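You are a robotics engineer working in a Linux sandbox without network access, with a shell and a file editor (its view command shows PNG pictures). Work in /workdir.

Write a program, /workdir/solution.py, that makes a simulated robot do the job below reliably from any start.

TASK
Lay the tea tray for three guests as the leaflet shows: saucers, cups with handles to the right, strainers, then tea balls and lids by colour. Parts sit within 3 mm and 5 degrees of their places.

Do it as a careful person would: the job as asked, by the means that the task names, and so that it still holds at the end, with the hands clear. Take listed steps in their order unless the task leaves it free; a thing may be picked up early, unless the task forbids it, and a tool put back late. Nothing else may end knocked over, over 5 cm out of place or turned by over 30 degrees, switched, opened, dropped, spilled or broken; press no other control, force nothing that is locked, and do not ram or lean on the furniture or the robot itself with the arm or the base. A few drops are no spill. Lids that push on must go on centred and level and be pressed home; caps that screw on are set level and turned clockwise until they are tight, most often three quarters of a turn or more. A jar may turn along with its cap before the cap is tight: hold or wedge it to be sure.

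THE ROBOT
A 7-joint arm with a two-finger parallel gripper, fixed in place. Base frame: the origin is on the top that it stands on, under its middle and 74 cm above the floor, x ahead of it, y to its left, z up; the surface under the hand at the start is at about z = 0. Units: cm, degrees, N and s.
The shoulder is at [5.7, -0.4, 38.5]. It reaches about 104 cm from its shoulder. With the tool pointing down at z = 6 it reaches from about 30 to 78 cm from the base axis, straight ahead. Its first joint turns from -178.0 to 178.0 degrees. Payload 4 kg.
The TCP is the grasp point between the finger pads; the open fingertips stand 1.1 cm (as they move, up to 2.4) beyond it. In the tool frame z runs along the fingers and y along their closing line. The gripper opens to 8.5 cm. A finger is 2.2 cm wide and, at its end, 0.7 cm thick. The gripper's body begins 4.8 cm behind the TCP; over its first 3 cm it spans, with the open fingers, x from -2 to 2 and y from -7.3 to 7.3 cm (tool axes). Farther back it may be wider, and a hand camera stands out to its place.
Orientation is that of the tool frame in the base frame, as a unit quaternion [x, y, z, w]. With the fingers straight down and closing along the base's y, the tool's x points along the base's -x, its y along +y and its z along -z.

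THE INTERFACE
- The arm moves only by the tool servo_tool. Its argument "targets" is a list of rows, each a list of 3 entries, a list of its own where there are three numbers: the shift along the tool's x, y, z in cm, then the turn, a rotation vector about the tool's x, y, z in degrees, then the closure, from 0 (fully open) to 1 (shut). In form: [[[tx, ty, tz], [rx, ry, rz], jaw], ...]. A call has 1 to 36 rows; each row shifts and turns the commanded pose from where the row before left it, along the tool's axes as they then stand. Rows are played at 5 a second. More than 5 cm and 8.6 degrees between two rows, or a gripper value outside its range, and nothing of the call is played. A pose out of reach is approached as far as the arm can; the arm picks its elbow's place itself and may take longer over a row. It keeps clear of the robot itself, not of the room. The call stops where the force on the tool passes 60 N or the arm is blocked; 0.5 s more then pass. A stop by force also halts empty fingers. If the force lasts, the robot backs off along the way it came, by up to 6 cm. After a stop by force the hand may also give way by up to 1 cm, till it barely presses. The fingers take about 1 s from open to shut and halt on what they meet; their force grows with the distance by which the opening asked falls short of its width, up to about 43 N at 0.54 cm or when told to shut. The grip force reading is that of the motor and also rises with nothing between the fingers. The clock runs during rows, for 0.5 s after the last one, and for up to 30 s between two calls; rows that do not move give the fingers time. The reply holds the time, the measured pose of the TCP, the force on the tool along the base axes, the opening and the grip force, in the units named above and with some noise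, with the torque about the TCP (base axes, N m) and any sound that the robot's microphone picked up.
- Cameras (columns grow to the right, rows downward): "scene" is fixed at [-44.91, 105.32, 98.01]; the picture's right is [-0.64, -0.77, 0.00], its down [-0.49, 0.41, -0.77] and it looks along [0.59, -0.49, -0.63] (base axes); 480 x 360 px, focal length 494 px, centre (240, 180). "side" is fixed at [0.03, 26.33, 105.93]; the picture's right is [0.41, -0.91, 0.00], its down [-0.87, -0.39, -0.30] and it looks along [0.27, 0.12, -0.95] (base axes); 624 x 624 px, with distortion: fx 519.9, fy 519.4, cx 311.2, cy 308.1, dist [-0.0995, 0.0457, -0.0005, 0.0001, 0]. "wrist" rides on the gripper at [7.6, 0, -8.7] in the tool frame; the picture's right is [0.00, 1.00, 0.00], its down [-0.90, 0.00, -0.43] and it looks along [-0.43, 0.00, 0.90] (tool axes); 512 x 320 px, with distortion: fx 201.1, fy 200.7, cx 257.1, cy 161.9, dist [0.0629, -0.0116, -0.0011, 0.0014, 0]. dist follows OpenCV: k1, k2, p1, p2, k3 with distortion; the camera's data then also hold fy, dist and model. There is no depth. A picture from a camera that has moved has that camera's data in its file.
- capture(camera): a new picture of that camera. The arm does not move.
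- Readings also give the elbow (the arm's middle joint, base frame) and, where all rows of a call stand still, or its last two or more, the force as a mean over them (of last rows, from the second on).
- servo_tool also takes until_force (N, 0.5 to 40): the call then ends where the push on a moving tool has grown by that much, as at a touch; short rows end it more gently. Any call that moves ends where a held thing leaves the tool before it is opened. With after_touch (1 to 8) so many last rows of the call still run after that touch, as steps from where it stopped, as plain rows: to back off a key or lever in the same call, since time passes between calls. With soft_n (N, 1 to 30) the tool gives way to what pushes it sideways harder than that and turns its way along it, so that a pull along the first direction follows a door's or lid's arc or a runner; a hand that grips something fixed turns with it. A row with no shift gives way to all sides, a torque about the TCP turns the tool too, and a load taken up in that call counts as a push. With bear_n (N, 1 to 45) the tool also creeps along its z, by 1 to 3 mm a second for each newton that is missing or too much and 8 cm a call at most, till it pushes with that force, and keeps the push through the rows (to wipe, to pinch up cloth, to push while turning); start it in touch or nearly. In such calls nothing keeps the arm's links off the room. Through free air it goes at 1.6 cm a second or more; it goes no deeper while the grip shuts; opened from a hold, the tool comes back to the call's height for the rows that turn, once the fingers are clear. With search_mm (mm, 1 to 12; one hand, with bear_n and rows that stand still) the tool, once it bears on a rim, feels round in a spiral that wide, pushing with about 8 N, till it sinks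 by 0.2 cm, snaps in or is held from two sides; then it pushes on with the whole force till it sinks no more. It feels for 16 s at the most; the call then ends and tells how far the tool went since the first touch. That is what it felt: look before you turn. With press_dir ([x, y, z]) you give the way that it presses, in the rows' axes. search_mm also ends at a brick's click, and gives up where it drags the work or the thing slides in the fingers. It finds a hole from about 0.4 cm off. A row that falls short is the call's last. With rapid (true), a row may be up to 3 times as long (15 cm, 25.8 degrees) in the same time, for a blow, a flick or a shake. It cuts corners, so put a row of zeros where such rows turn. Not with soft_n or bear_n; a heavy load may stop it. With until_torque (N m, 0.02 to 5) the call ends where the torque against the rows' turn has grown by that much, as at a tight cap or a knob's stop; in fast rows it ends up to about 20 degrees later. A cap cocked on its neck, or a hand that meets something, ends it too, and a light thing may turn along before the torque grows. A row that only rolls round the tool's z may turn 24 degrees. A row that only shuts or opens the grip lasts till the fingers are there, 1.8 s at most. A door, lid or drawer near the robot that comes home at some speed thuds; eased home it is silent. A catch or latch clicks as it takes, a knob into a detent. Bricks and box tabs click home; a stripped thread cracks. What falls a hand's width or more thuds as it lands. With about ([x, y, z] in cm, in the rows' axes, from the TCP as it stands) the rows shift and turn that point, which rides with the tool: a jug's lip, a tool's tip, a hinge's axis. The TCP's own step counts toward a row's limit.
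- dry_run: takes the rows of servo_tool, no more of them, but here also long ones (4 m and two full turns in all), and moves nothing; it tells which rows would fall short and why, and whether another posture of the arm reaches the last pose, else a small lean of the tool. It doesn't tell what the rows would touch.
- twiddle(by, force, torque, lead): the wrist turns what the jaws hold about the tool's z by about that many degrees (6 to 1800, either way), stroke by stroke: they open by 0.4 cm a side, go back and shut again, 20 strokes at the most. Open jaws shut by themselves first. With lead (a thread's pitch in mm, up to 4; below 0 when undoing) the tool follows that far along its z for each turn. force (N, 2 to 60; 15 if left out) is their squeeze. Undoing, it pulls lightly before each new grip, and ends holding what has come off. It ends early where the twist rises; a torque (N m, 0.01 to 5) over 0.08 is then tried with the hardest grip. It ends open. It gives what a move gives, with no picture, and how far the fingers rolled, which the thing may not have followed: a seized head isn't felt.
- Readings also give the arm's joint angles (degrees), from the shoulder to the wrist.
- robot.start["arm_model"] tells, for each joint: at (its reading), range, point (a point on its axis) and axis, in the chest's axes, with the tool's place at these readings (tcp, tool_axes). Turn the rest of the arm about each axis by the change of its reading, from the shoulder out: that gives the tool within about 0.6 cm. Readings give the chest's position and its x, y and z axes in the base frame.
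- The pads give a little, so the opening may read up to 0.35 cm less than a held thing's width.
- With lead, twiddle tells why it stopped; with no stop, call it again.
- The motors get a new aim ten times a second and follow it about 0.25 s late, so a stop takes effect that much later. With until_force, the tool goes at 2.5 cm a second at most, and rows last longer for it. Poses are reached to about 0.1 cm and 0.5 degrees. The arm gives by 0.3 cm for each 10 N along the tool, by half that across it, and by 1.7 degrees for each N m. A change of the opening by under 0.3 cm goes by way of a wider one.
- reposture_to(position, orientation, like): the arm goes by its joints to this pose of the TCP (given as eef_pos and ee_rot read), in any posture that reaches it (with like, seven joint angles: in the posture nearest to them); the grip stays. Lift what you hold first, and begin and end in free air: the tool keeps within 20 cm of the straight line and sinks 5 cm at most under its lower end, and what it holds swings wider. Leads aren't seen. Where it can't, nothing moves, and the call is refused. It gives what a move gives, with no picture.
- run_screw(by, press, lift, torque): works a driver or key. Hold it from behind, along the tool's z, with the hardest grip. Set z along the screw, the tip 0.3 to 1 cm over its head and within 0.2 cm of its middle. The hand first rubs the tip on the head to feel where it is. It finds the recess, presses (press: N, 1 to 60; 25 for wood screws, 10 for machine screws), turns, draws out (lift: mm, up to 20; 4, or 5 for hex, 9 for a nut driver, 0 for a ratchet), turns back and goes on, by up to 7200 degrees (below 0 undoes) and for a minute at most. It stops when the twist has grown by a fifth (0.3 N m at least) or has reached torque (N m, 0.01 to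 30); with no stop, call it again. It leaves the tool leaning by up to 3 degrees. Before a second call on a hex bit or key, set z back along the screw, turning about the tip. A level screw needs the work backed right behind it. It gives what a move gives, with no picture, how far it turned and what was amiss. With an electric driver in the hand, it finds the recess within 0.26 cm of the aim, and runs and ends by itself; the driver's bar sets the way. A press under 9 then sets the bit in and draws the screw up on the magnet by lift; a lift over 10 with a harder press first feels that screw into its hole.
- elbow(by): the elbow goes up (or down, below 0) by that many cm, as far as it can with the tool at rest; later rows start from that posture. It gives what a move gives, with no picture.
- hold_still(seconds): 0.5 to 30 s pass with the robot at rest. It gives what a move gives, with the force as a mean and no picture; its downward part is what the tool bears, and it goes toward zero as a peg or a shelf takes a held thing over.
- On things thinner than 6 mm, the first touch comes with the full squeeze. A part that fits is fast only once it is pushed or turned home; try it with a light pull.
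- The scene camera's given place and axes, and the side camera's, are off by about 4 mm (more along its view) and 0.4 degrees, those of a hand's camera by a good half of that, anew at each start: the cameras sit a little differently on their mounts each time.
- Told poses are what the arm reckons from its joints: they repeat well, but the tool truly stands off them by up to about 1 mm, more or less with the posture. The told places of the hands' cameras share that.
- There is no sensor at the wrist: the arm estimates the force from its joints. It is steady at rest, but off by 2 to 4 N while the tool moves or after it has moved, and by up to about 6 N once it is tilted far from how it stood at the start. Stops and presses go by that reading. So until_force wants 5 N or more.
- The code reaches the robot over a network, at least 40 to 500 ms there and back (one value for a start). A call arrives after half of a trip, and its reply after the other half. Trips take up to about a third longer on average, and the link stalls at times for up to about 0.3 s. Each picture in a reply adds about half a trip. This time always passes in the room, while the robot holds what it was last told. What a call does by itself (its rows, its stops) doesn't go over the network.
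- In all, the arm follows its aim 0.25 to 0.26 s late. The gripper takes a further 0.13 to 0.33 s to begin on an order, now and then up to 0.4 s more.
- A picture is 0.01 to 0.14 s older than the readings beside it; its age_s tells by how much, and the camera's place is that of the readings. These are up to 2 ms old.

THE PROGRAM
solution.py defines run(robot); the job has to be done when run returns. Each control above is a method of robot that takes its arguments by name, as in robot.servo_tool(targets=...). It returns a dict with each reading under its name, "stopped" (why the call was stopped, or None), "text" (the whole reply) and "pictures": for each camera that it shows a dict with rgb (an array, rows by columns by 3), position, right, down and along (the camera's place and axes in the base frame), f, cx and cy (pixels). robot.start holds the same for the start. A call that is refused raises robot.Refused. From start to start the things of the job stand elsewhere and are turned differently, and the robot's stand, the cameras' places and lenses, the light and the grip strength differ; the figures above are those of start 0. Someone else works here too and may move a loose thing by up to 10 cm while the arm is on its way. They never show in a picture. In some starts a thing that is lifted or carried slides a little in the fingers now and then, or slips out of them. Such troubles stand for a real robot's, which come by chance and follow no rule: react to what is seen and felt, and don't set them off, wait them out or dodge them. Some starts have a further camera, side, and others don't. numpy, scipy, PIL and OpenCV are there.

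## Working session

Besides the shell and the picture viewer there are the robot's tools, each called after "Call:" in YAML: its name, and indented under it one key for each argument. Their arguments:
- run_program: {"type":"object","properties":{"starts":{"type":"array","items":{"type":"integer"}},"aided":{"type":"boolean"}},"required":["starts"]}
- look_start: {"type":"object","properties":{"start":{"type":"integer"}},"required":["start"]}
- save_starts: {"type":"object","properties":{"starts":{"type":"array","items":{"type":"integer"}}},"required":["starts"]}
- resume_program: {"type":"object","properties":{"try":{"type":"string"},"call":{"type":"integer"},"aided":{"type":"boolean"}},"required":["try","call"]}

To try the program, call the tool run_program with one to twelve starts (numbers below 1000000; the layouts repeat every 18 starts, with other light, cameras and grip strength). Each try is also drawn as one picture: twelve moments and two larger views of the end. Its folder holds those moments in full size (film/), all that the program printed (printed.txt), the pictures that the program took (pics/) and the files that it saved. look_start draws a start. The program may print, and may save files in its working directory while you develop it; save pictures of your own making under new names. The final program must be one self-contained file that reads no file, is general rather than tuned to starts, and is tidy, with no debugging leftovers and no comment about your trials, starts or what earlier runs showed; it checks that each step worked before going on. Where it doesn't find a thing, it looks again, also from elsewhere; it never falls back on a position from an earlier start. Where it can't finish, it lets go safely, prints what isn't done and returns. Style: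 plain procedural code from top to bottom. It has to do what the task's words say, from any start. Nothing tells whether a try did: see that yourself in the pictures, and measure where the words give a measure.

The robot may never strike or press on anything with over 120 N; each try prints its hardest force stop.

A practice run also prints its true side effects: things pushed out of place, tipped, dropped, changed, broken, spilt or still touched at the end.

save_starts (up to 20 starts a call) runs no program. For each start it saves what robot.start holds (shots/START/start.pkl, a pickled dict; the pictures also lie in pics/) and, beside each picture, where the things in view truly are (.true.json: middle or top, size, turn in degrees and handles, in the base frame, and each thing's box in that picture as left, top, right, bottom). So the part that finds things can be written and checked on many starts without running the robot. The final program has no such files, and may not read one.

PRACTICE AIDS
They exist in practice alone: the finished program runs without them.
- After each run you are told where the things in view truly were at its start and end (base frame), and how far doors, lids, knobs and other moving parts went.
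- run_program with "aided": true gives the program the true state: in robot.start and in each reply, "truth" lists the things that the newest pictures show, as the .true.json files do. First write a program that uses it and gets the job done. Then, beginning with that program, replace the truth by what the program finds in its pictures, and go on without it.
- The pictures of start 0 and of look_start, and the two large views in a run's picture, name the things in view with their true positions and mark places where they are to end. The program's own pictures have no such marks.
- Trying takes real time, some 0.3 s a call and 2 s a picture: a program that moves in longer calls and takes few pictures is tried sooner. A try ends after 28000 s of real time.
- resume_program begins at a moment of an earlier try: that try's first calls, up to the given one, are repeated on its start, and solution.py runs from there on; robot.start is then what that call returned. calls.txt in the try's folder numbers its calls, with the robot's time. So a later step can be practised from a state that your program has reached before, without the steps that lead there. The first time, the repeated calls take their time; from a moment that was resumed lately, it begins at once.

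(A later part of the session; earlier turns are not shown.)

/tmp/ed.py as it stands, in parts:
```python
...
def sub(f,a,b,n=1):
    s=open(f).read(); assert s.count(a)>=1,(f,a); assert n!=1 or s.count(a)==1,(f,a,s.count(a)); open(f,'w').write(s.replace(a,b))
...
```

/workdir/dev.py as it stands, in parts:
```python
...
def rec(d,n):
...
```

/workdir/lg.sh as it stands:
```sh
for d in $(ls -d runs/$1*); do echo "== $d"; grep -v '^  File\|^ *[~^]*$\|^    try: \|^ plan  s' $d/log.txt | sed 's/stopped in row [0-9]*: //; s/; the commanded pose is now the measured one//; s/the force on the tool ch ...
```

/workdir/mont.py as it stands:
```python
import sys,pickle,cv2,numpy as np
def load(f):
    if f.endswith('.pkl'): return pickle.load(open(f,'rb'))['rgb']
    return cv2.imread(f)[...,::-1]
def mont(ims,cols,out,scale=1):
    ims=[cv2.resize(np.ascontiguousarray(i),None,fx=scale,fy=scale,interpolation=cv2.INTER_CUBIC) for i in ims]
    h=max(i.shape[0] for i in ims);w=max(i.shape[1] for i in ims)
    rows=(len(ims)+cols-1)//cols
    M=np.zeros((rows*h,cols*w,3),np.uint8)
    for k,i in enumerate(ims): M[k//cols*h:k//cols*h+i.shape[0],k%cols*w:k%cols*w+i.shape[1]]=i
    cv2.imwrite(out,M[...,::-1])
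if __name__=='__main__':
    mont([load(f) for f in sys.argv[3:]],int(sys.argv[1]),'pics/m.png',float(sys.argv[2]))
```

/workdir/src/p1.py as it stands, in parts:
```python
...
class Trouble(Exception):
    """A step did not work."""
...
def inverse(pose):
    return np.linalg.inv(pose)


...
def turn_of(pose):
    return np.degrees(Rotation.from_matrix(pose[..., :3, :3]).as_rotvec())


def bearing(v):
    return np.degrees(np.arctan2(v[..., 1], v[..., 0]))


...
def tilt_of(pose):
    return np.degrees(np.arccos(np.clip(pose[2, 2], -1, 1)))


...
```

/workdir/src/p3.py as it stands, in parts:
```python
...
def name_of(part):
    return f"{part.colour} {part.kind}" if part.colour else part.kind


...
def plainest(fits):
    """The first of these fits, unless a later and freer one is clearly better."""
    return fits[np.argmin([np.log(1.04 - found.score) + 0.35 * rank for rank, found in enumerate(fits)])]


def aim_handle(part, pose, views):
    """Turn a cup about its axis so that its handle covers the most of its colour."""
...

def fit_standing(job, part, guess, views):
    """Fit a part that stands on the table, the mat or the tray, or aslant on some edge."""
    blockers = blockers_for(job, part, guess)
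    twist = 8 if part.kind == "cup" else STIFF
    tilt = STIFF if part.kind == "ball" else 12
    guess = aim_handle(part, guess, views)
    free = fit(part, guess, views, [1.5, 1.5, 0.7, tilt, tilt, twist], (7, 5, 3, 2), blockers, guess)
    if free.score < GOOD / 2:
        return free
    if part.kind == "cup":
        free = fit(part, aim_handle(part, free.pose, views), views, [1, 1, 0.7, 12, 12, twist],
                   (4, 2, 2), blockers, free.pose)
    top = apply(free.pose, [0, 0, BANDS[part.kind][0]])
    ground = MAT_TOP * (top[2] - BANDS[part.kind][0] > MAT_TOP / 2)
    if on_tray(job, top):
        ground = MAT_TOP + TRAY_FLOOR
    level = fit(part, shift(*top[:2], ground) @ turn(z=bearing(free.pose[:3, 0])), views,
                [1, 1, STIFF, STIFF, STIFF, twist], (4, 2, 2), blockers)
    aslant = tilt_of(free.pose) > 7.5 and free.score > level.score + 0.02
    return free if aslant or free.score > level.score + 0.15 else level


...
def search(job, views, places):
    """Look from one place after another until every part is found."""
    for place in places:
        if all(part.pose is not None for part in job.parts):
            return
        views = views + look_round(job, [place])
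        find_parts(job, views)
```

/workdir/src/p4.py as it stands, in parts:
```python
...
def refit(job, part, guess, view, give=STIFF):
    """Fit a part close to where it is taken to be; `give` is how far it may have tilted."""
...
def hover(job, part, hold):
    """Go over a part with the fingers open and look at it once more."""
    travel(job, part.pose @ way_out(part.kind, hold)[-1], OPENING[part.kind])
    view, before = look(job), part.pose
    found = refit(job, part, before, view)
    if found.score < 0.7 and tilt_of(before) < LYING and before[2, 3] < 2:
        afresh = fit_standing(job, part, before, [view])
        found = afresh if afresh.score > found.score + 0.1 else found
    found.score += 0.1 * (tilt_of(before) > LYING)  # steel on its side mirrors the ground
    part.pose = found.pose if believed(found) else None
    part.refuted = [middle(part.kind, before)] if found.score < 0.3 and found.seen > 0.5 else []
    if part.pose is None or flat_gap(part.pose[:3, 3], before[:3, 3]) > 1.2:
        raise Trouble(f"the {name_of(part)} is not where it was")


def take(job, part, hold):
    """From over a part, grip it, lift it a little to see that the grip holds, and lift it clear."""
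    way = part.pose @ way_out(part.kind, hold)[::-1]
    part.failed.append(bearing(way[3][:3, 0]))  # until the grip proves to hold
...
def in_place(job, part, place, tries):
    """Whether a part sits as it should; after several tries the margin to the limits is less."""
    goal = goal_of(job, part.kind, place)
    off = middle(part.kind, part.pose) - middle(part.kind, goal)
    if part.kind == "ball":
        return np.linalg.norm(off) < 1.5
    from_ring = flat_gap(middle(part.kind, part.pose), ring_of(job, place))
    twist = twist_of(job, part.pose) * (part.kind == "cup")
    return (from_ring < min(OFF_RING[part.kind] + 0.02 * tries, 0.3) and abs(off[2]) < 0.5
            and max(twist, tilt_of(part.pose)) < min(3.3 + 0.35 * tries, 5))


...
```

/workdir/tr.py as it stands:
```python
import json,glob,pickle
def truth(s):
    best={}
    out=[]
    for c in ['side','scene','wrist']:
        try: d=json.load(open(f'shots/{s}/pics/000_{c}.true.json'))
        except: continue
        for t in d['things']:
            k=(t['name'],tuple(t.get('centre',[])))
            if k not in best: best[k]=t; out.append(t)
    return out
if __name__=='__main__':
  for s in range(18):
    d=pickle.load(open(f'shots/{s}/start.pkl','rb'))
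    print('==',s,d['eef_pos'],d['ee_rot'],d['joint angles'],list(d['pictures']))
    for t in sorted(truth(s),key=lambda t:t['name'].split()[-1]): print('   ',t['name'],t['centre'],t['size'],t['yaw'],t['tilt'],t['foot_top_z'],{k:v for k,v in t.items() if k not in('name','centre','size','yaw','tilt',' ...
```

```bash
cd /workdir && cat src/p5.py; cat build.sh; cat src/devlog.py
```

```text
# ---------------------------------------------------------------- when a part is awkward or lost

# Grasps across a cup or strainer that is not upright: leans, and heights from the rim down.
STEEP_LEANS, STEEP_DEPTHS = (45, 57, 70, 90, 125, -125, -90), (-0.2, 0.6, 1.4, 2.7)
SPARE_PLACES = level_grid(np.arange(-8, 35, 3), np.arange(-16, 5, 3)).reshape(-1, 3)  # on the mat


def spare_places(job, part):
    """The roomiest free places on the mat."""
    places = apply(job.room, SPARE_PLACES + MAT_TOP * UP)
    room = distance(tray_solids(job) + solids_of(resting(job, part)), places + 1.5 * UP, 12)
    order = np.argsort(-room)[:14]
    return places[order][room[order] > min(RADIUS[part.kind] + 3.5, room.max() - 0.1)]


def rest_for(kind, hold, lying):
    """A part's pose on the ground at the origin: upright, or on its side under the hand."""
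    if not lying:
        return np.eye(4)
    down = np.cross(hold[:3, 1], UP)
    rest = turn(y=ON_SIDE[kind][0]) @ turn(z=-bearing(down * np.sign(down @ hold[:3, 2] + 1e-9)))
    rest = shift(*-middle(kind, rest)) @ rest
    return shift(z=-part_balls(kind, rest)[:, 2].min()) @ rest


def choose_spare_place(job, part, holds):
    """For each grasp the best pose on a spare place, and its cost. Upright is best."""
    places = np.array([shift(*place) @ SPINS[::5] for place in spare_places(job, part)])
    goals, costs = [], []
    for lying in (False, True) if part.kind in RIMS else (False,):
        goals.append(places.reshape(-1, 1, 4, 4) @ [rest_for(part.kind, hold, lying) for hold in holds])
        outward = (unit(goals[-1][..., :2, 3] - SHOULDER[:2]) * goals[-1][..., :2, 2]).sum(-1)
        # A part that lies with its mouth to the robot is the hardest to stand up.
        costs.append(effort(job, part, goals[-1], holds) + lying * (5 - 3 * np.minimum(outward, 0)))
    goals, costs = np.concatenate(goals), np.concatenate(costs)
    return goals[costs.argmin(0), np.arange(len(holds))], costs.min(0)


def put_away(job):
    """Set the held part down on a spare place."""
    (goal,), (cost,) = choose_spare_place(job, job.held, inverse(job.grip)[None])
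    if cost >= BARRED:
        raise Trouble(f"there is no room to set the {name_of(job.held)} down")
    travel(job, clear_above(job, goal @ inverse(job.grip), 2))
    see_held(job)
    move(job, shift(z=1.5) @ goal @ inverse(job.grip), 1)
    lower(job, goal @ inverse(job.grip), 1.0)
    let_go(job)


def aside_grasp(job, part):
    """The best grasp for taking a part to a spare place, or None."""
    grasps, cost = usual_grasps(part.kind)
    if tilt_of(part.pose) > LYING and part.kind in RIMS:
        grasps = np.array([SPINS @ grasp(part.kind, lean, HEIGHT[part.kind] - depth, 0.9)
                           for lean in STEEP_LEANS for depth in STEEP_DEPTHS])
        cost = 0
    cost = cost + effort(job, part, part.pose, grasps) + repeats(part, grasps)
    holds, cost = grasps[np.arange(len(grasps)), cost.argmin(1)], cost.min(1)
    holds, cost = holds[cost < BARRED], cost[cost < BARRED]
    if len(holds):
        cost = cost + choose_spare_place(job, part, holds)[1]
    return holds[cost.argmin()] if (cost < BARRED).any() else None


def set_aside(job, part):
    """Stand a part on a spare place, or failing that lay it there so that it can be stood up."""
    hold = aside_grasp(job, part)
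    if hold is None:
        part.pose = part.place = None  # it may not be where it seemed to be
        raise Trouble(f"the hand cannot get at the {name_of(part)}")
    hover(job, part, hold)
    part.place = None
    take(job, part, hold)
    put_away(job)


def hemming(job, part):
    """The fewest neighbours that have to go, in that order, for the hand to get at a part."""
    spot = middle(part.kind, part.pose)
    near = [other for other in resting(job, part) if flat_gap(other.pose[:3, 3], spot) < 12]
    stacks = [[]] + [sorted((other for other in near if flat_gap(other.pose[:3, 3], base.pose[:3, 3]) < 2
                             and other.pose[2, 3] >= base.pose[2, 3]), key=lambda other: -other.pose[2, 3])
                     for base in near]
    for stack in sorted(stacks, key=len):
        rest = [other for other in job.parts if not any(other is gone for gone in stack)]
        if aside_grasp(changed(job, parts=rest), part) is not None:
            return [other for other in stack if other.kind != "ball" or len(stack) == 1]
    return []


def dig_out(job, part):
    """Set a part aside, and before it the neighbours that hem it in. A ball stays in its strainer."""
    for other in hemming(job, part) + [part]:
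        set_aside(job, other)
    look_again(job)


def review(job, views):
    """Follow every part that the pictures show shifted, and forget those that they do not show."""
    sound = set()  # where the top of a stack is in its place, so is the rest
    for part in sorted(resting(job), key=lambda part: -part.pose[2, 3]):
        if part.place in sound:
            continue
        twist = 3 if part.kind == "cup" else STIFF
        found = fit(part, part.pose, views, [0.4, 0.4, 0.05, 0.5, 0.5, twist], (5, 3, 2),
                    blockers_for(job, part, part.pose), swing_to(UP, part.pose[:3, 2]))
        shifted = flat_gap(found.pose[:3, 3], part.pose[:3, 3]) > 0.35
        if found.seen > 0.6 and found.score < 0.4:
            part.pose = part.place = None
        elif found.seen > 0.6 and found.score > 0.7 and shifted:
            part.pose, part.place = found.pose, part.place if part.kind == "ball" else None
        elif believed(found) and part.place is not None and part.kind != "ball":
            sound.add(part.place)


def look_again(job):
    """Get clear, see what still is where it was, and find the rest."""
    if job.held:
        with suppress(Trouble):
            see_held(job)
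    if not job.held:
        set_gap(job, min(job.now["finger_gap"] + 1.5, FULL_GAP))
    spot, side = tool_pose(job)[:3, 3] * [1, 1, 0] + 2 * UP, bearing(tool_pose(job)[:3, 0])
    with suppress(Trouble):
        move(job, clear_above(job, tool_pose(job), 4), 1.2)
    if not job.held:
        set_gap(job, FULL_GAP)
    unwind(job)
    views = [look_from(job, spot, 30, side + swing) for swing in (0, 90)]
    follow_tray(job, views, 0.4)
    find_parts(job, views)  # a part that has dropped may hide another
    review(job, views)
    find_parts(job, views)
    search(job, views, TRAY_VIEWS[:1] + TABLE_VIEWS + WIDER_VIEWS)


# ---------------------------------------------------------------- the job

def in_the_way(job, part, pose):
    """The highest other part that rests at or over this pose of the part."""
    under = ["ball"] + list(RESTS)[:list(RESTS).index(part.kind)]
    near = [other for other in resting(job, part) if (other.place is None or other.kind not in under)
            and flat_gap(middle(other.kind, other.pose), pose[:3, 3]) < RADIUS[part.kind] + 1
            and middle(other.kind, other.pose)[2] > pose[2, 3] + 0.3]
    return max(near, key=lambda other: other.pose[2, 3], default=None)


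def do_step(job, kind, place, tries):
    """One try at bringing a part of this kind to this place, or at clearing the way for that."""
    goal = goal_of(job, kind, place)
    fitting = [part for part in job.parts if part.kind == kind and part.place is None
               and part.colour in (None, COLOURS[place]) and part.pose is not None]
    part = job.held
    if part and not any(part is other for other in fitting):
        return put_away(job)
    if not part:
        if not fitting:
            raise Trouble(f"no {kind} is to be seen")
        near = [part for part in fitting if flat_gap(part.pose[:3, 3], goal[:3, 3]) < 6]
        hold, cost, part = min(((*choose_grasp(job, part, goal), part) for part in near or fitting),
                               key=lambda plan: plan[1])
        if near and tilt_of(part.pose) < LYING:
            found = see_seated(job, part, place, look_from(job, middle(kind, part.pose), 20))
            part.pose = found.pose if believed(found) else part.pose
            if accept(job, part, place, tries):
                return None
        blocker = in_the_way(job, part, part.pose) or in_the_way(job, part, goal)
        if blocker or cost >= BARRED or tilt_of(part.pose) > LYING:
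            return dig_out(job, blocker or part)
        hover(job, part, hold)
        take(job, part, hold)
    side = choose_side(job, place)
    if side is None or in_the_way(job, part, goal):
        return put_away(job)
    lay(job, place, side)
    return accept(job, part, place, tries)


def next_step(job, tries):
    """The first step in the leaflet's order that is still to be done and can be."""
    for index, kind in enumerate(RESTS):
        for place in range(3):
            ready = all(laid(job, earlier, place) for earlier in list(RESTS)[:index])
            if ready and not laid(job, kind, place) and tries[kind, place] < MOST_TRIES:
                return kind, place
    return None


def check_tray(job):
    """Look at the whole tray, which creeps a little as it is laid, and at what stands on it."""
    views = look_round(job, CHECK_VIEWS)
    follow_tray(job, views)
    review(job, views)
    find_parts(job, views)
    for cup in filter(None, (laid(job, "cup", place) for place in range(3))):
        found = plainest([fit(cup, guess, views, [0.1, 0.1, STIFF, STIFF, STIFF, 8], (6, 3, 2),
                              blockers_for(job, cup, guess))
                          for guess in (cup.pose, aim_handle(cup, cup.pose, views))])
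        if found.score > GOOD and found.seen > 0.15 and twist_of(job, found.pose) > 4.5:
            cup.pose, cup.place = found.pose, None


def lay_all(job):
    """Do step after step, look again after any trouble, and check the tray after each kind of part."""
    tries, troubled, checked = Counter(), False, "saucer"
    for _ in range(120):
        step = next_step(job, tries)
        stage = step[0] if step else "end"
        try:
            if troubled:
                troubled, checked = False, None
                look_again(job)
            elif checked != stage:
                checked = stage
                check_tray(job)
            elif step:
                tries[step] += 1
                do_step(job, *step, tries[step] - 1)
            else:
                return
        except (Trouble, job.robot.Refused) as trouble:
            print(f"Looking again: {trouble}.")
            troubled = step is not None


def finish(job):
    """Set down what is still held, take the hand clear and tell what is not done."""
    with suppress(Trouble, job.robot.Refused):
        if job.held:
            put_away(job)
    with suppress(Trouble, job.robot.Refused):
        if job.held:
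            play(job, paced([tool_pose(job), shift(z=-tool_pose(job)[2, 3]) @ tool_pose(job)], 0.4),
                 until_force=6)
        if job.held:
            let_go(job)
        move(job, shift(z=5) @ tool_pose(job))
    missing = [f"{kind} for the {COLOURS[place]} guest" for kind in RESTS for place in range(3)
               if not laid(job, kind, place)]
    print(f"Not done: {', '.join(missing)}." if missing else "The tray is laid.")


def run(robot):
    parts = [SimpleNamespace(kind=kind, colour=None if kind in ("saucer", "strainer") else colour,
                             pose=None, place=None, failed=[], refuted=[])
             for kind in BANDS for colour in COLOURS]
    picture = robot.start["pictures"]["wrist"]
    job = SimpleNamespace(robot=robot, now=robot.start, jaw=0.0, held=None, grip=None, parts=parts,
                          limits=np.transpose(robot.start["arm_model"]["range"]),
                          drift={kind: np.zeros(3) for kind in RESTS},
                          grey=grey_of([picture]), leaflet=shift(y=LEAFLET_FOOT) @ turn(x=-LEAFLET_LEAN))
    job.camera_offset = picture["position"] - apply(tool_pose(job), LENS)
    job.mount = job.told_mount = inverse(tool_pose(job)) @ shift(*-job.camera_offset) @ camera_pose(picture)
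    try:
        survey(job)
        lay_all(job)
    except (Trouble, robot.Refused) as trouble:
        print(f"Stopped: {trouble}.")
    finish(job)
cd /workdir; cat src/p1.py src/p2.py src/p3.py src/p4.py $( [ -f src/p5.py ] && echo src/p5.py ) $( [ "$1" != final ] && echo src/devlog.py ) $2 > solution.py; python3 -m py_compile solution.py


# ---------------------------------------------------------------- development log
import pickle, time, traceback
np.set_printoptions(precision=2, suppress=True, linewidth=170)
LOG, OUT, STATE = [], open('log.txt', 'w'), {}
def say(*a):
    print(*a, file=OUT); OUT.flush()
def name(p): return f"{p.colour or ''} {p.kind}"
def err(part, pose, things=None):
    things = STATE.get('truth') if things is None else things
    if not things or pose is None: return ''
    c = apply(pose, [1.25 * (part.kind == 'cup'), 0, HEIGHT[part.kind] / 2])
    ts = [t for t in things if t['name'].split()[-1] == part.kind and (not part.colour or t['name'].startswith(part.colour))]
    if not ts: return 'no truth'
    t = min(ts, key=lambda t: np.linalg.norm(c - t['centre']))
    s = f"err {c - t['centre']} tilt {tilt_of(pose):.1f}/{t['tilt']}"
    return s + (f" yaw {wrap(bearing(pose[:3, 0]) - t['yaw']):.1f}" if part.kind == 'cup' else '')
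def look(job):
    reply = job.robot.capture(camera="wrist"); p = dict(reply["pictures"]["wrist"])
    STATE['truth'] = reply.get('truth'); STATE['job'] = job
    p.update(joints=job.now['joint angles'], tool=tool_pose(job), truth=reply.get('truth'), gap=job.now["finger_gap"], mount=job.mount, told_mount=job.told_mount, camera_offset=job.camera_offset, grey=job.grey,
             tray=getattr(job, 'tray', None), room=getattr(job, 'room', None), grip=job.grip, leaflet=job.leaflet,
             parts=[(q.kind, q.colour, q.pose, q is job.held) for q in job.parts], places=[q.place for q in job.parts])
    pickle.dump(p, open(f'v{len(LOG):03d}.pkl', 'wb')); LOG.append(0)
    return wrist_view(job, p, job.now["finger_gap"])
def hook(fn, after=None, before=None):
    if fn not in globals(): return
    old = globals()[fn]
    def new(*a, **k):
        if before: before(*a, **k)
        try: r = old(*a, **k)
        except Trouble as e:
            if not getattr(e, 'said', 0): say(f'!! {fn}: {e}', STATE['job'].now['stopped'] or '', np.round(STATE['job'].now['joint angles']).astype(int)); e.said = 1
            raise
        if after: after(r, *a, **k)
        return r
    globals()[fn] = new
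def fs(r): return f"v{len(LOG) - 1} s{r.score:.2f}/{r.seen:.2f}"
hook('fit', lambda r, *a, **k: (STATE.update(fit0=STATE.get('fit'), fit=r), STATE.setdefault('fits', []).append((a[0].kind, r))))
hook('fit_tray', lambda r, *a, **k: STATE.update(tray=r))
hook('see_seated', lambda r, job, part, *a, **k: say('  seated', name(part), fs(r), 'd', r.pose[:3, 3] - part.pose[:3, 3], err(part, r.pose)))
hook('refit', lambda r, job, part, *a, **k: traceback.extract_stack()[-3].name != 'see_seated' and say('  refit', name(part), fs(r), 'd', r.pose[:3, 3] - part.pose[:3, 3], err(part, r.pose)))
hook('see_held', lambda r, job, *a, **k: say('  held', f'v{len(LOG) - 1}', *['%.2f' % f.score for _, f in STATE['fits'][-3 if job.held.kind != 'ball' else -1:]], 'd', job.grip[:3, 3] - STATE['g'][:3, 3], turn_of(job.grip @ inverse(STATE['g'])).round(1), err(job.held, r.tool @ job.grip), 'gap', job.now['finger_gap'], job.now['grip_force']),
     lambda job, *a, **k: STATE.update(g=job.grip))
hook('see_support', lambda r, job, kind, *a: kind == 'saucer' and say('  tray', fs(STATE['tray']), job.tray[:3, 3], round(bearing(job.tray[:3, 0]), 2)))
hook('hover', None, lambda job, part, hold: say('HOVER', name(part), part.pose[:3, 3].round(1), 'polar', polar(part.pose @ hold).round(), 't', job.now['time'], np.round(job.now['joint angles']).astype(int)))
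hook('lower', lambda r, job, seat, *a: say('  touch %.2f' % (tool_pose(job)[2, 3] - seat[2, 3]), job.now['force'], polar(tool_pose(job)).round()))
hook('centre', lambda r, job, aim: say('  centre', middle(job.held.kind, tool_pose(job) @ job.grip) - middle(job.held.kind, aim @ job.grip), round(job.now['time'] - STATE['t']), job.now['stopped'] or ''), lambda job, aim: STATE.update(t=job.now['time']))
hook('in_place', lambda r, job, part, place, tries: flat_gap(part.pose[:3, 3], goal_of(job, part.kind, place)[:3, 3]) < 3 and say('  INPLACE' if r else '  !! OFF', name(part), apply(inverse(job.tray), middle(part.kind, part.pose))[:2] - [RING_X[place], 0], 'tilt %.1f' % tilt_of(part.pose), 'yaw %.1f' % wrap(bearing(part.pose[:3, 0]) - bearing(job.tray[:3, 0])) if part.kind == 'cup' else ''))
hook('survey', lambda r, job: say('survey', job.mount[:3, 3] - LENS, turn_of(inverse(job.told_mount) @ job.mount), job.tray[:3, 3], [name(p) for p in job.parts if p.pose is None]))
hook('review', lambda r, job, *a: say('  review lost', [name(p) for p in job.parts if p.pose is None], f'v{len(LOG) - 1}', ' '.join(f'{k[:2]}{f.score:.2f}/{f.seen:.1f}' for k, f in STATE['fits'] if f.seen > .6 and f.score < .7)), lambda *a: STATE.update(fits=[]))
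hook('find_parts', lambda r, job, *a: STATE.get('up') and say('  found', [(name(p), p.pose[:3, 3].round(1).tolist(), err(p, p.pose)) for p in STATE['lost'] if p.pose is not None], f'v{len(LOG) - 1}'), lambda job, *a: STATE.update(lost=[p for p in job.parts if p.pose is None]))
hook('follow_tray', lambda r, job, *a: say('  follow', fs(STATE['fit']), job.tray[:2, 3], round(bearing(job.tray[:3, 0]), 2), job.tray[:2, 3] - STATE['t0'][:2, 3]), lambda job, *a: STATE.update(t0=job.tray))
hook('set_aside', None, lambda job, part: say('ASIDE', name(part)))
hook('put_away', None, lambda job: say('  PUTAWAY', name(job.held)))
hook('choose_spare_place', lambda r, job, part, holds: len(holds) == 1 and say('  spare', r[0][0][:3, 3], 'tilt', round(tilt_of(r[0][0])), 'cost', r[1], polar(r[0][0] @ holds[0]).round()))
hook('do_step', None, lambda *a: STATE.update(up=1))
hook('travel'); hook('lay'); hook('take'); hook('look_again')
def watch(job):
    seen = STATE.setdefault('seen', {})
    for t in STATE['truth'] or []:
        if t['name'] in ('saucer', 'tea strainer'): continue
        old = seen.get(t['name']); seen[t['name']] = t['centre']
        busy = STATE.get('busy', [])
        if old and np.linalg.norm(np.subtract(old, t['centre'])) > 0.35 and not any(all(w in t['name'].split()[::2] or w == t['name'].split()[-1] for w in b) for b in busy[-2:]):
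            say('  ** MOVED', t['name'], old, t['centre'], t['tilt'], f'v{len(LOG) - 1}')
hook('look', lambda r, job: watch(job))
hook('take', None, lambda job, part, *a: STATE.setdefault('busy', []).append(name(part).split()))
_run = run
def run(robot):
    t0 = time.process_time()
    try: _run(robot)
    except Exception: say(traceback.format_exc()); print(traceback.format_exc()[-600:])
    job = STATE['job']; pickle.dump(STATE['truth'], open('end.pkl', 'wb')); say('END laid', sum(p.place is not None for p in job.parts), 't', job.now['time'], 'cpu', round(time.process_time() - t0))
```

```bash
cd /workdir && cp -r src src_v7 && cat dev.py | head -80 && cat t55.py && sh lg.sh 049_start212 | head -60
```

```text
import pickle,glob,sys,time,json
exec(''.join(open(f'src/{n}.py').read() for n in ('p1','p2','p3','p4','p5') if glob.glob(f'src/{n}.py')))
from mont import mont
from tr import truth
np.set_printoptions(precision=2,suppress=True,linewidth=170)
def seat(job,p,mount=np.eye(4)):
    job.told_mount=inverse(p['tool'])@camera_pose(p);job.told_mount[:3,3]=LENS
    job.camera_offset=np.array(p['position'])-apply(p['tool'],LENS);job.mount=job.told_mount@mount
def load_views(d,s):
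    ps=pickle.load(open(d+'/views.pkl','rb'));g=grey_of(ps);vs=[]
    t=[t for t in truth(s%18) if 'tray' in t['name']][0]
    room=shift(*t['centre'][:2])@turn(z=t['yaw'])
    job=SimpleNamespace(held=None,parts=[],room=room,leaflet=shift(y=12)@turn(x=-29),tray=room@shift(z=0.9),grey=g);seat(job,ps[0])
    for p in ps:
        vs.append(wrist_view(job,p,8.5))
    return job,vs
def crop(view,pts3,size=300,pad=1.25,centre=None,gain=1.4,extra=None):
    uv=project(view,pts3);lo,hi=uv.min(0),uv.max(0);c=(lo+hi)/2;k=size/((hi-lo).max()*pad+6)
    im=cv2.warpAffine(view.rgb,np.array([[k,0,size/2-k*c[0]],[0,k,size/2-k*c[1]]]),(size,size),flags=cv2.INTER_CUBIC)
    im=np.clip(im*gain,0,255).astype(np.uint8)
    ok=sample(view.free,uv)>0.99
    for p,o in zip(uv,ok): cv2.circle(im,tuple(((p-c)*k+size/2).round().astype(int).tolist()),1,(0,255,255) if o else (255,0,255),-1)
    return im
def show(view,kind,pose,size=300):
    return crop(view,apply(pose,outline(view,kind,pose)[0]),size)
def true_parts(things):
    out=[]
    for t in things:
        n=t['name'];k=n.split()[-1]
        if k not in RADIUS: continue
        c=n.split()[0] if n.split()[0] in COLOURS else None
        pose=shift(*t['centre'])@turn(z=t['yaw'] if k=='cup' else 0)@shift(-1.25 if k=='cup' else 0,0,-HEIGHT[k]/2)
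        out.append(SimpleNamespace(kind=k,colour=c,pose=pose,place=None,tilt=t['tilt'] if k!='ball' else 0,t=t))
    return out
def calib(job,vs):
    r=fit_tray(job,job.tray,vs,[2,2,.03,3,.3,.3,.4,.4,.4,.4],(6,4,3,2,2));job.tray=r.pose;job.mount=r.mount
    for v in vs:v.pose=v.tool@job.mount
def new_parts():
    return [SimpleNamespace(kind=k,colour=c if k not in('saucer','strainer') else None,pose=None,place=None,refuted=[],failed=[]) for k in ('cup','lid','saucer','strainer','ball') for c in COLOURS]
def compare(job,T,vs,brief=False):
    for p in job.parts:
        if p.pose is None: print('  ',p.kind,p.colour,'MISSING');continue
        c=apply(p.pose,[1.25*(p.kind=='cup'),0,HEIGHT[p.kind]/2])
        q=min([q for q in T if q.kind==p.kind and q.colour==p.colour],key=lambda q:flat_gap(q.t['centre'],c))
        r=fit(p,p.pose,vs,[STIFF]*6,(2,),blockers_for(job,p,p.pose));e=c-q.t['centre']
        dy=round(wrap(bearing(p.pose[:3,0])-q.t['yaw'])) if p.kind=='cup' else 0
        if not brief or np.abs(e).max()>.3 or q.tilt>0 or tilt_of(p.pose)>1 or abs(dy)>3 or r.score<.7 or r.seen<1.2:
            print('  ',p.kind,p.colour,e,'tilt',round(tilt_of(p.pose)),q.tilt,'yaw',dy,'score',round(r.score,2),'seen',round(r.seen,1))
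def rec(d,n):
    p=pickle.load(open(f'{d}/v{n:03d}.pkl','rb'))
    job=SimpleNamespace(mount=p['mount'],grey=p['grey'],tray=p['tray'],room=p['room'],grip=p['grip'],held=None,laid={},leaflet=p.get('leaflet',shift(y=12)@turn(x=-29)),now={'finger_gap':p['gap']})
    job.parts=[SimpleNamespace(kind=k,colour=c,pose=q,failed=[],refuted=[]) for k,c,q,h in p['parts']]
    for x,q in zip(job.parts,p.get('places',[None]*15)): x.place=q
    for x,(k,c,q,h) in zip(job.parts,p['parts']):
        if h: job.held=x;x.pose=p['tool']@job.grip
    if 'told_mount' in p: job.told_mount,job.camera_offset=p['told_mount'],p['camera_offset']
    else: seat(job,p,p['mount']);job.camera_offset=job.camera_offset*0
    v=wrist_view(job,p,p['gap'])
    if job.held: job.held.pose=v.tool@job.grip
    return job,v
def overlay(job,v,k=2,gain=1.3):
    im=cv2.resize(np.clip(v.picture['rgb']*gain,0,255).astype(np.uint8),None,fx=k,fy=k,interpolation=cv2.INTER_CUBIC)
    def dots(w,col,bl=()):
        ok=in_sight(v,w,bl)
        for q in project(v,w)[ok]: cv2.circle(im,tuple(((q+.5)*k-.5).round().astype(int).tolist()),0 if k<2 else 1,col,-1)
    for p in job.parts:
        if p.pose is not None and apply(inverse(v.pose),middle(p.kind,p.pose))[2]>3: dots(apply(p.pose,outline(v,p.kind,p.pose)[0]),(0,255,255),blockers_for(job,p,p.pose))
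    if job.tray is not None:
        for x in RING_X: dots(apply(job.tray,circle(RING_RADIUS,RING_HEIGHT,30)+[x,0,0]),(255,0,255))
    return im
exec(open('dev.py').read())
for d in sorted(glob.glob('runs/045_start11[247]'))+sorted(glob.glob('runs/044*')):
    n=len(glob.glob(d+'/v*.pkl'))
    recs=[rec(d,k) for k in (n-2,n-1)];job=recs[1][0];vs=[v for _,v in recs];out=[]
    T=vs[1].picture['truth']
    for cup in resting(job):
        if cup.kind!='cup':continue
        fs=[fit(cup, guess, vs, [0.1, 0.1, STIFF, STIFF, STIFF, 8], (6, 3, 2),blockers_for(job, cup, guess)) for guess in (cup.pose, aim_handle(cup, cup.pose, vs))];f=plainest(fs)
        t=[t['yaw'] for t in T if t['name']==cup.colour+' tea cup']
        out.append(f"{cup.colour[0]} s{f.score:.2f}/{f.seen:.1f} {bearing(fs[0].pose[:3,0]):.1f},{bearing(fs[1].pose[:3,0]):.1f} tw {twist_of(job,f.pose):.1f} true {t}")
    print(d[-12:],' | '.join(out))
== runs/049_start212
 follow v7 s0.90/2.34 [37.56 30.02] -90.02 [ 0.02 -0.04]
survey [-0.05 0.12 0.3 ] [-0.17 -0. -0.13] [37.56 30.02 0.9 ] []
HOVER saucer [29.2 65. 0.9] polar [70. 67. 3. 2. 0. -0.] t 66.1 [-35 25 -18 114 11 42 100]
 refit saucer v9 s0.99/1.00 d [0.06 0.02 0.06] err [-0. -0.01 0.06] tilt 0.0/0
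 held v10 0.98 0.98 0.99 d [0. 0.06 0.03] [ 0. -0. 0.] err [-0.01 0. 0.05] tilt 0.6/1 gap 8.47 15.3
!! travel: the held thing left the tool stopped in row 9: the held thing left the tool; the commanded pose is now the measured one [ 66 53 4 89 -4 38 -35]
 ** MOVED green tea ball [27.0, 56.0, 2.2] [21.2, 53.0, 2.2] 117 v11
 follow v12 s0.89/1.92 [37.56 30.02] -90.02 [0. 0.]
 found [(' saucer', [29.9, 58.4, 0.9], 'err [-0.11 -0.01 0. ] tilt 0.0/0')] v12
 review lost ['green ball'] v12 ba0.00/0.9
 found [('green ball', [21.0, 53.0, 0.9], 'err [-0.17 -0.01 0. ] tilt 0.0/117')] v12
 follow v14 s0.95/1.80 [37.53 29.98] -89.98 [-0.04 -0.04]
 review lost [] v14 cu0.63/0.9
 found [] v14
HOVER saucer [29.9 58.4 0.9] polar [68. 61. 3. 0. 0. -0.] t 113.7 [ 60 28 26 110 -16 46 -85]
 refit saucer v15 s0.99/1.00 d [ 0.05 -0.01 0.08] err [-0.06 -0.02 0.08] tilt 0.0/0
 held v16 0.96 0.99 0.99 d [0.04 0.07 0.05] [ 0. -0. 0.] err [ 0.02 -0.05 0.11] tilt 0.5/1 gap 8.53 15.3
 held v17 0.99 0.99 0.99 d [-0. 0.01 0.01] [ 0. -0. 0.] err [-0. -0.09 0.14] tilt 0.2/0 gap 8.53 15.6
 tray v17 s0.75/1.48 [37.53 29.98 0.9 ] -89.98
 held v18 0.98 0.98 0.99 d [ 0. -0.01 -0.01] [ 0. -0. 0.] err [ 0. -0.06 0.13] tilt 0.4/0 gap 8.53 15.9
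 touch 0.02 [-0.1, 0.4, 1.6] [ 54. 50. 4. -49. 0. -0.]
 centre [-0.02 -0.03 -0.02] 7 
 seated saucer v19 s0.99/1.00 d [-0.02 0.06 0.05] err [-0.02 -0.08 0.05] tilt 0.0/0
 INPLACE saucer [-0.03 -0.05] tilt 0.0 
HOVER saucer [40.2 53.5 0.9] polar [57. 62. 3. 11. 0. -0.] t 154.7 [ 59 48 7 98 -9 35 -44]
 refit saucer v20 s0.99/1.00 d [ 0.07 -0.04 0.07] err [-0. -0.03 0.07] tilt 0.0/0
 held v21 0.98 0.98 0.99 d [0. 0.06 0.03] [ 0. -0. 0.] err [ 0.03 -0.07 0.03] tilt 0.1/0 gap 8.45 14.0
 held v22 0.95 0.95 0.96 d [-0. 0.01 -0. ] [ 0. -0. 0.] err [-0.02 -0.06 0.03] tilt 0.2/0 gap 8.45 15.0
 tray v22 s0.83/1.42 [37.53 29.98 0.9 ] -89.98
 held v23 0.97 0.97 0.98 d [ 0. -0. 0.] [ 0. -0. 0.] err [-0.06 -0.07 0.04] tilt 0.1/0 gap 8.45 13.9
 touch 0.04 [-0.1, 1.1, 0.5] [ 45. 42. 4. -45. -0. -0.]
 centre [-0.01 -0.02 -0.02] 1 
 seated saucer v24 s0.99/1.00 d [-0.06 0.07 0.04] err [-0.03 -0.1 0.04] tilt 0.0/0
 INPLACE saucer [-0.02 -0.06] tilt 0.0 
HOVER saucer [41.7 64.9 0.9] polar [61. 72. 3. -1. -0. -0.] t 187.7 [ 50 42 6 114 -10 24 -37]
 refit saucer v25 s0.99/1.00 d [0.13 0.03 0.06] err [ 0.01 -0.03 0.06] tilt 0.0/0
 held v26 0.98 0.99 0.99 d [0.01 0.05 0.02] [ 0. -0. 0.] err [-0.01 0.03 0.09] tilt 0.1/0 gap 8.53 13.7
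 held v27 0.94 0.94 0.95 d [ 0. 0.01 -0. ] [ 0. -0. 0.] err [ 0. -0.11 0.1 ] tilt 0.2/0 gap 8.53 13.5
 tray v27 s0.72/0.73 [37.53 29.98 0.9 ] -89.98
 held v28 0.98 0.98 0.99 d [ 0. 0. -0.] [ 0. -0. 0.] err [-0.08 -0.13 0.12] tilt 0.2/0 gap 8.53 13.9
 touch 0.04 [-0.6, 0.1, 1.1] [ 34. 36. 4. -34. -0. -0.]
 centre [ 0.03 -0.03 -0.05] 7 
 seated saucer v29 s0.99/1.00 d [0. 0.04 0.07] err [-0.01 -0.06 0.07] tilt 0.0/0
 INPLACE saucer [0.05 0.06] tilt 0.0 
 follow v31 s0.96/1.80 [37.57 30.02] -89.99 [0.04 0.04]
 review lost [] v31 cu0.68/0.9
 found [] v31
ASIDE yellow cup
HOVER yellow cup [ 27.7 -12.8 2.5] polar [-48. 26. 4. -74. 40. 11.] t 237.2 [ 55 27 19 110 -13 45 -88]
 refit yellow cup v32 s0.52/1.00 d [0.34 0.2 0.04] err [ 1.57 -0.6 1.58] tilt 86.4/90 yaw -173.6
 held v33 0.10 0.56 0.58 d [ 0. 0.07 -0.06] [ 0.5 -0. -0.5] err [ 1.39 -0.73 1.62] tilt 86.6/90 yaw -173.7 gap 5.92 26.3
 PUTAWAY yellow cup
 spare [39.58 -3.82 0.9 ] tilt 0 cost [0.14] [ -7. 33. 9. 55. 37. -26.]
 held v34 0.12 0.54 0.56 d [ 0.11 -0. -0.02] [ 0.3 -0. -0.3] err [-2.31 -0.07 0.02] tilt 0.2/3 yaw -149.8 gap 5.88 24.7
 touch 0.09 [1.9, -0.1, -0.5] [ -7. 33. 9. 54. 37. -26.]
 follow v36 s0.00/0.00 [37.57 30.02] -89.99 [0. 0.]
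 found [] v36
 review lost [] v36 cu0.62/2.0
 found [] v36
```

```bash
cd /workdir && cat > /tmp/e1.py <<'EOF'
exec(open('/tmp/ed.py').read())
sub('src/p3.py','''def fit_standing(job, part, guess, views):''','''def either_way(part, pose, views):
    """This pose and, for a cup, also the one with the handle aimed afresh."""
    return [pose, aim_handle(part, pose, views)] if part.kind == "cup" else [pose]


def fit_standing(job, part, guess, views):''')
sub('src/p4.py','''    found = refit(job, part, before, view)
    if found.score < 0.7''','''    found = plainest([refit(job, part, guess, view) for guess in either_way(part, before, [view])])
    if found.score < 0.7''')
sub('src/p4.py','''        raise Trouble(f"the {name_of(part)} is not where it was")


def take''','''        raise Trouble(f"the {name_of(part)} is not where it was")
    if np.linalg.norm(turn_of(inverse(before) @ part.pose)) > 20:
        raise Trouble(f"the {name_of(part)} is not turned as it was")


def take''')
sub('src/p5.py','''for guess in (cup.pose, aim_handle(cup, cup.pose, views))])''','''for guess in either_way(cup, cup.pose, views)])''')
sub('src/p4.py','min(3.3 + 0.35 * tries, 5))','min(2.6 + 0.35 * tries, 4.6))')
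EOF
python3 /tmp/e1.py && cat /tmp/ed.py && sh lg.sh 049_start212 | sed -n 60,90p
cat > t63.py <<'EOF'
exec(open('dev.py').read())
import re
for d in sorted(glob.glob('runs/04[4-9]*')):
    try: L=open(d+'/log.txt').read().splitlines()
    except Exception: continue
    for i,l in enumerate(L):
        m=re.match(r'HOVER (\w+) cup',l)
        if m and i+1<len(L) and 'refit' in L[i+1]:
            n=int(re.search(r' v(\d+) ',L[i+1]).group(1))
            job,v=rec(d,n)
            part=[p for p in job.parts if p.kind=='cup' and p.colour==m.group(1)][0]
            fs=[refit(job,part,g,v) for g in either_way(part,part.pose,[v])];f=plainest(fs)
            t=[t for t in v.picture['truth'] or [] if t['name']==part.colour+' tea cup']
            if f is not fs[0] or fs[0].score<0.8:
                print(d[5:],n,part.colour,'tilt %.0f'%tilt_of(part.pose),'s %.2f %.2f'%(fs[0].score,fs[1].score),'took',int(f is fs[1]),'turn %.0f'%np.linalg.norm(turn_of(inverse(part.pose)@fs[1].pose)),'yaw',bearing(fs[0].pose[:3,0]).round(),bearing(fs[1].pose[:3,0]).round(),t and t[0]['yaw'])
EOF
python3 t63.py
```

```text
import re
def sub(f,a,b,n=1):
    s=open(f).read(); assert s.count(a)>=1,(f,a); assert n!=1 or s.count(a)==1,(f,a,s.count(a)); open(f,'w').write(s.replace(a,b))
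def fn(f,name,new):
    s=open(f).read(); m=re.search(r'^def '+name+r'\(.*?(?=^\S|\Z)'.replace('.*?',r'[^\n]*\n.*?'),s,re.S|re.M); assert m,(f,name)
    tail=s[m.end():]
    open(f,'w').write(s[:m.start()]+(new.strip('\n')+'\n'+('\n\n' if tail else '') if new else '')+tail)
 found [] v36
HOVER yellow cup [39.6 -3.8 1. ] polar [-6. 34. 7. 18. -0. 0.] t 286.1 [-27 18 -13 125 6 37 100]
 refit yellow cup v37 s0.72/1.00 d [-0.29 -0.31 -0.02] err [-2.46 -0.27 0.07] tilt 0.1/0 yaw -148.8
 held v38 0.82 0.83 0.84 d [-0. 0.06 0.07] [0. 0. 0.2] err [-2.48 -0.22 0.08] tilt 0.0/0 yaw -149.6 gap 6.0 25.2
 held v39 0.84 0.84 0.85 d [-0. -0.01 -0.01] [0. 0. 0.5] err [-0.69 -2.45 0.06] tilt 0.3/0 yaw -149.9 gap 6.0 25.1
 refit saucer v39 s0.98/0.92 d [0.01 0.02 0.09] err [-0.01 -0.06 0.09] tilt 0.0/0
 INPLACE saucer [-0.01 -0.08] tilt 0.0 
 held v40 0.87 0.87 0.87 d [-0. 0. -0.01] [-0. -0. -0.8] err [-0.62 -2.35 0.03] tilt 0.2/0 yaw -149.1 gap 6.0 25.2
 touch -0.04 [1.1, 0.8, 1.2] [52. 51. 9. 29. -0. -0.]
 centre [ 0. 0.02 -0.08] 0 touch; the commanded pose now lies on the row's line, as far along as the tool got
 seated yellow cup v41 s0.62/1.00 d [-0.07 -0. -0.02] err [-0.7 -2.42 0.02] tilt 0.0/0 yaw -148.7
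 INPLACE yellow cup [-0.01 -0.07] tilt 0.0 yaw 0.3
HOVER red cup [42.3 7.6 0.9] polar [ 12. 37. 7. -66. 0. 0.] t 319.1 [51 45 -2 92 2 43 28]
 refit red cup v42 s0.90/1.00 d [-0.07 -0.07 0.02] err [-0.13 0.03 0.02] tilt 0.0/0 yaw -0.4
 held v43 0.88 0.88 0.88 d [0. 0.06 0.01] [ 0. -0. -0.1] err [-0.16 0.02 0.07] tilt 0.6/1 yaw -0.3 gap 5.92 25.8
 held v44 0.86 0.87 0.88 d [ 0. 0. -0.] [ 0. -0. -0.1] err [-0.13 0. -0.03] tilt 0.3/0 yaw -0.2 gap 5.92 25.7
 refit saucer v44 s0.98/1.00 d [-0.01 0.04 0.06] err [-0.04 -0.06 0.06] tilt 0.0/0
 INPLACE saucer [ 0. -0.1] tilt 0.0 
 held v45 0.82 0.83 0.82 d [ 0. -0. -0.] [ 0. -0. -0.1] err [-0.06 -0.02 -0.04] tilt 0.3/0 yaw -0.6 gap 5.92 25.5
 touch -0.03 [0.0, 0.9, 0.5] [ 44. 44. 9. -98. -0. -0.]
 centre [0.04 0.05 0.05] 7 
 seated red cup v46 s0.89/1.00 d [ 0. 0.08 -0.01] err [-0.09 -0.01 0.02] tilt 0.0/0 yaw 0.5
 INPLACE red cup [-0.12 0.04] tilt 0.0 yaw 0.5
HOVER green cup [ 47.2 -10.9 0.9] polar [-15. 43. 7. 56. 0. 0.] t 360.5 [ 66 41 34 110 -36 40 -65]
 refit green cup v47 s0.86/1.00 d [-0.02 -0.02 0.01] err [-0.08 -0.1 0.01] tilt 0.0/0 yaw -0.3
 held v48 0.87 0.87 0.87 d [0. 0.09 0.03] [-0. 0. -0.] err [-0.01 -0.12 -0.03] tilt 0.5/1 yaw -0.4 gap 6.0 26.0
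 held v49 0.89 0.91 0.90 d [ 0. -0. -0.] [-0. 0. -0.] err [-0.16 0.03 0.04] tilt 0.2/0 yaw 0.0 gap 6.0 25.7
 refit saucer v49 s0.97/1.00 d [-0.06 0.04 0.07] err [-0.07 -0.02 0.07] tilt 0.0/0
 INPLACE saucer [ 0.06 -0.01] tilt 0.0 
 held v50 0.87 0.89 0.90 d [ 0.01 -0. -0.02] [-0. 0. -0.1] err [-0.12 0.06 -0.04] tilt 0.3/1 yaw -0.1 gap 6.0 25.7
 touch -0.03 [0.3, 0.9, 2.0] [ 32. 37. 9. -98. -0. 0.]
044_start101 53 green tilt 83 s 0.57 0.57 took 0 turn 2 yaw -22.0 -22.0 -24.0
044_start101 57 green tilt 82 s 0.57 0.59 took 0 turn 75 yaw -22.0 126.0 -23.0
044_start107 31 yellow tilt 0 s 0.42 0.42 took 0 turn 2 yaw -89.0 -89.0 -90.0
044_start108 33 green tilt 0 s 0.51 0.51 took 0 turn 1 yaw 28.0 28.0 30.0
045_start112 41 green tilt 89 s 0.76 0.76 took 0 turn 1 yaw -54.0 -54.0 -54.0
049_start212 32 yellow tilt 86 s 0.52 0.72 took 1 turn 147 yaw -27.0 148.0 147.0
049_start212 37 yellow tilt 0 s 0.72 0.93 took 1 turn 150 yaw -160.0 -10.0 -11.0
```

```bash
cd /workdir && cat /tmp/x_stress.py; ls runs | tail -50 | tr '\n' ' '; df -h /workdir | tail -1; cat > t64.py <<'EOF'
import pickle,glob
for d in sorted(glob.glob('runs/0[2-4]*')):
    seen=set()
    for f in sorted(glob.glob(d+'/v*.pkl')):
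        try: p=pickle.load(open(f,'rb'))
        except Exception: continue
        for t in p.get('truth') or []:
            k=t['name'].split()[-1]
            if k in('lid','saucer') and t['tilt']>40 and t['name'] not in seen:
                seen.add(t['name']);print(d,f[-8:-4],t['name'],t['tilt'],t['centre'])
EOF
python3 t64.py
```

```text
# ---- stress test: let parts fall on the way
DROPS = {'saucer': 0, 'cup': .25, 'strainer': .3, 'ball': .35, 'lid': .35}
_follow, _lay = follow, lay
def lay(job, place, side):
    rng = STATE.setdefault('rng', np.random.default_rng(int(abs(job.tray[0, 3]) * 1e5) % 99991))
    key = job.held.kind, place
    if key not in STATE.setdefault('dropped', set()) and rng.random() < DROPS[job.held.kind]:
        STATE['drop'] = (0, rng.random()) if rng.random() < .75 else (1, rng.random())
    STATE['dropped'].add(key)
    try: _lay(job, place, side)
    finally: STATE['drop'] = None
def follow(job, legs, step=4.0):
    if STATE.get('drop') and job.held:
        skip, share = STATE['drop']; STATE['drop'] = (skip - 1, share)
        if skip == 0:
            STATE['drop'] = None
            poses = [pose for leg in legs for pose in paced(leg, step)]; poses += poses[-1:] * 4
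            k = int(share * (len(poses) - 4)); poses = np.array([tool_pose(job)] + poses[:k + 4])
            steps = inverse(poses[:-1]) @ poses[1:]; wide = closure(min(job.now['finger_gap'] + 1.0, 8.5))
            rows = [[s[:3, 3].tolist(), a.tolist(), job.jaw if i < k else wide] for i, (s, a) in enumerate(zip(steps, turn_of(steps)))]
            if job.held.kind == 'saucer': say('   (saucer may stay)')
            for first in range(0, len(rows), 36): job.now = job.robot.servo_tool(targets=rows[first:first + 36])
            say('!! DROP', name(job.held), tool_pose(job)[:3, 3].round(1), 'room', apply(inverse(job.room), tool_pose(job)[:3, 3]).round(1))
            job.jaw = wide
            if job.held.kind != 'saucer': job.held.pose = job.held = None
            e = Trouble('dropped'); e.said = 1; raise e
    return _follow(job, legs, step)
_la = look_again
def look_again(job):
    _la(job)
    for p in job.parts:
        if p.pose is None: say('  !! MISSING', name(p), [(t['centre'], t['tilt']) for t in STATE.get('all', {}).values() if t['name'].split()[-1] == p.kind and (not p.colour or t['name'].startswith(p.colour))][-3:])
_lk = look
def look(job):
    v = _lk(job)
    for t in STATE['truth'] or []:
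        k = (t['name'], *np.round(t['centre'])); a = STATE.setdefault('all', {}); a.pop(k, None); a[k] = t
    return v
MOST_TRIES = 5
031_start15 031_start16 031_start17 032_start11 032_start36 032_start37 032_start39 032_start43 032_start45 032_start50 032_start56 033_start56 034_start56 035_start11 036_start11 037_start11 038_start11 039_start1 040_start1 041_start1 042_start11 043_start11 044_start100 044_start101 044_start102 044_start103 044_start104 044_start105 044_start106 044_start107 044_start108 044_start109 044_start110 044_start111 045_start112 045_start113 045_start114 045_start115 045_start116 045_start117 046_start115 047_start115 049_start114 049_start115 049_start206 049_start207 049_start210 049_start212 049_start213 049_start218 /dev/vda        252G  6.9G   75G   9% /
```

```bash
cd /workdir && sh build.sh dev
```

```text
(no output)
```

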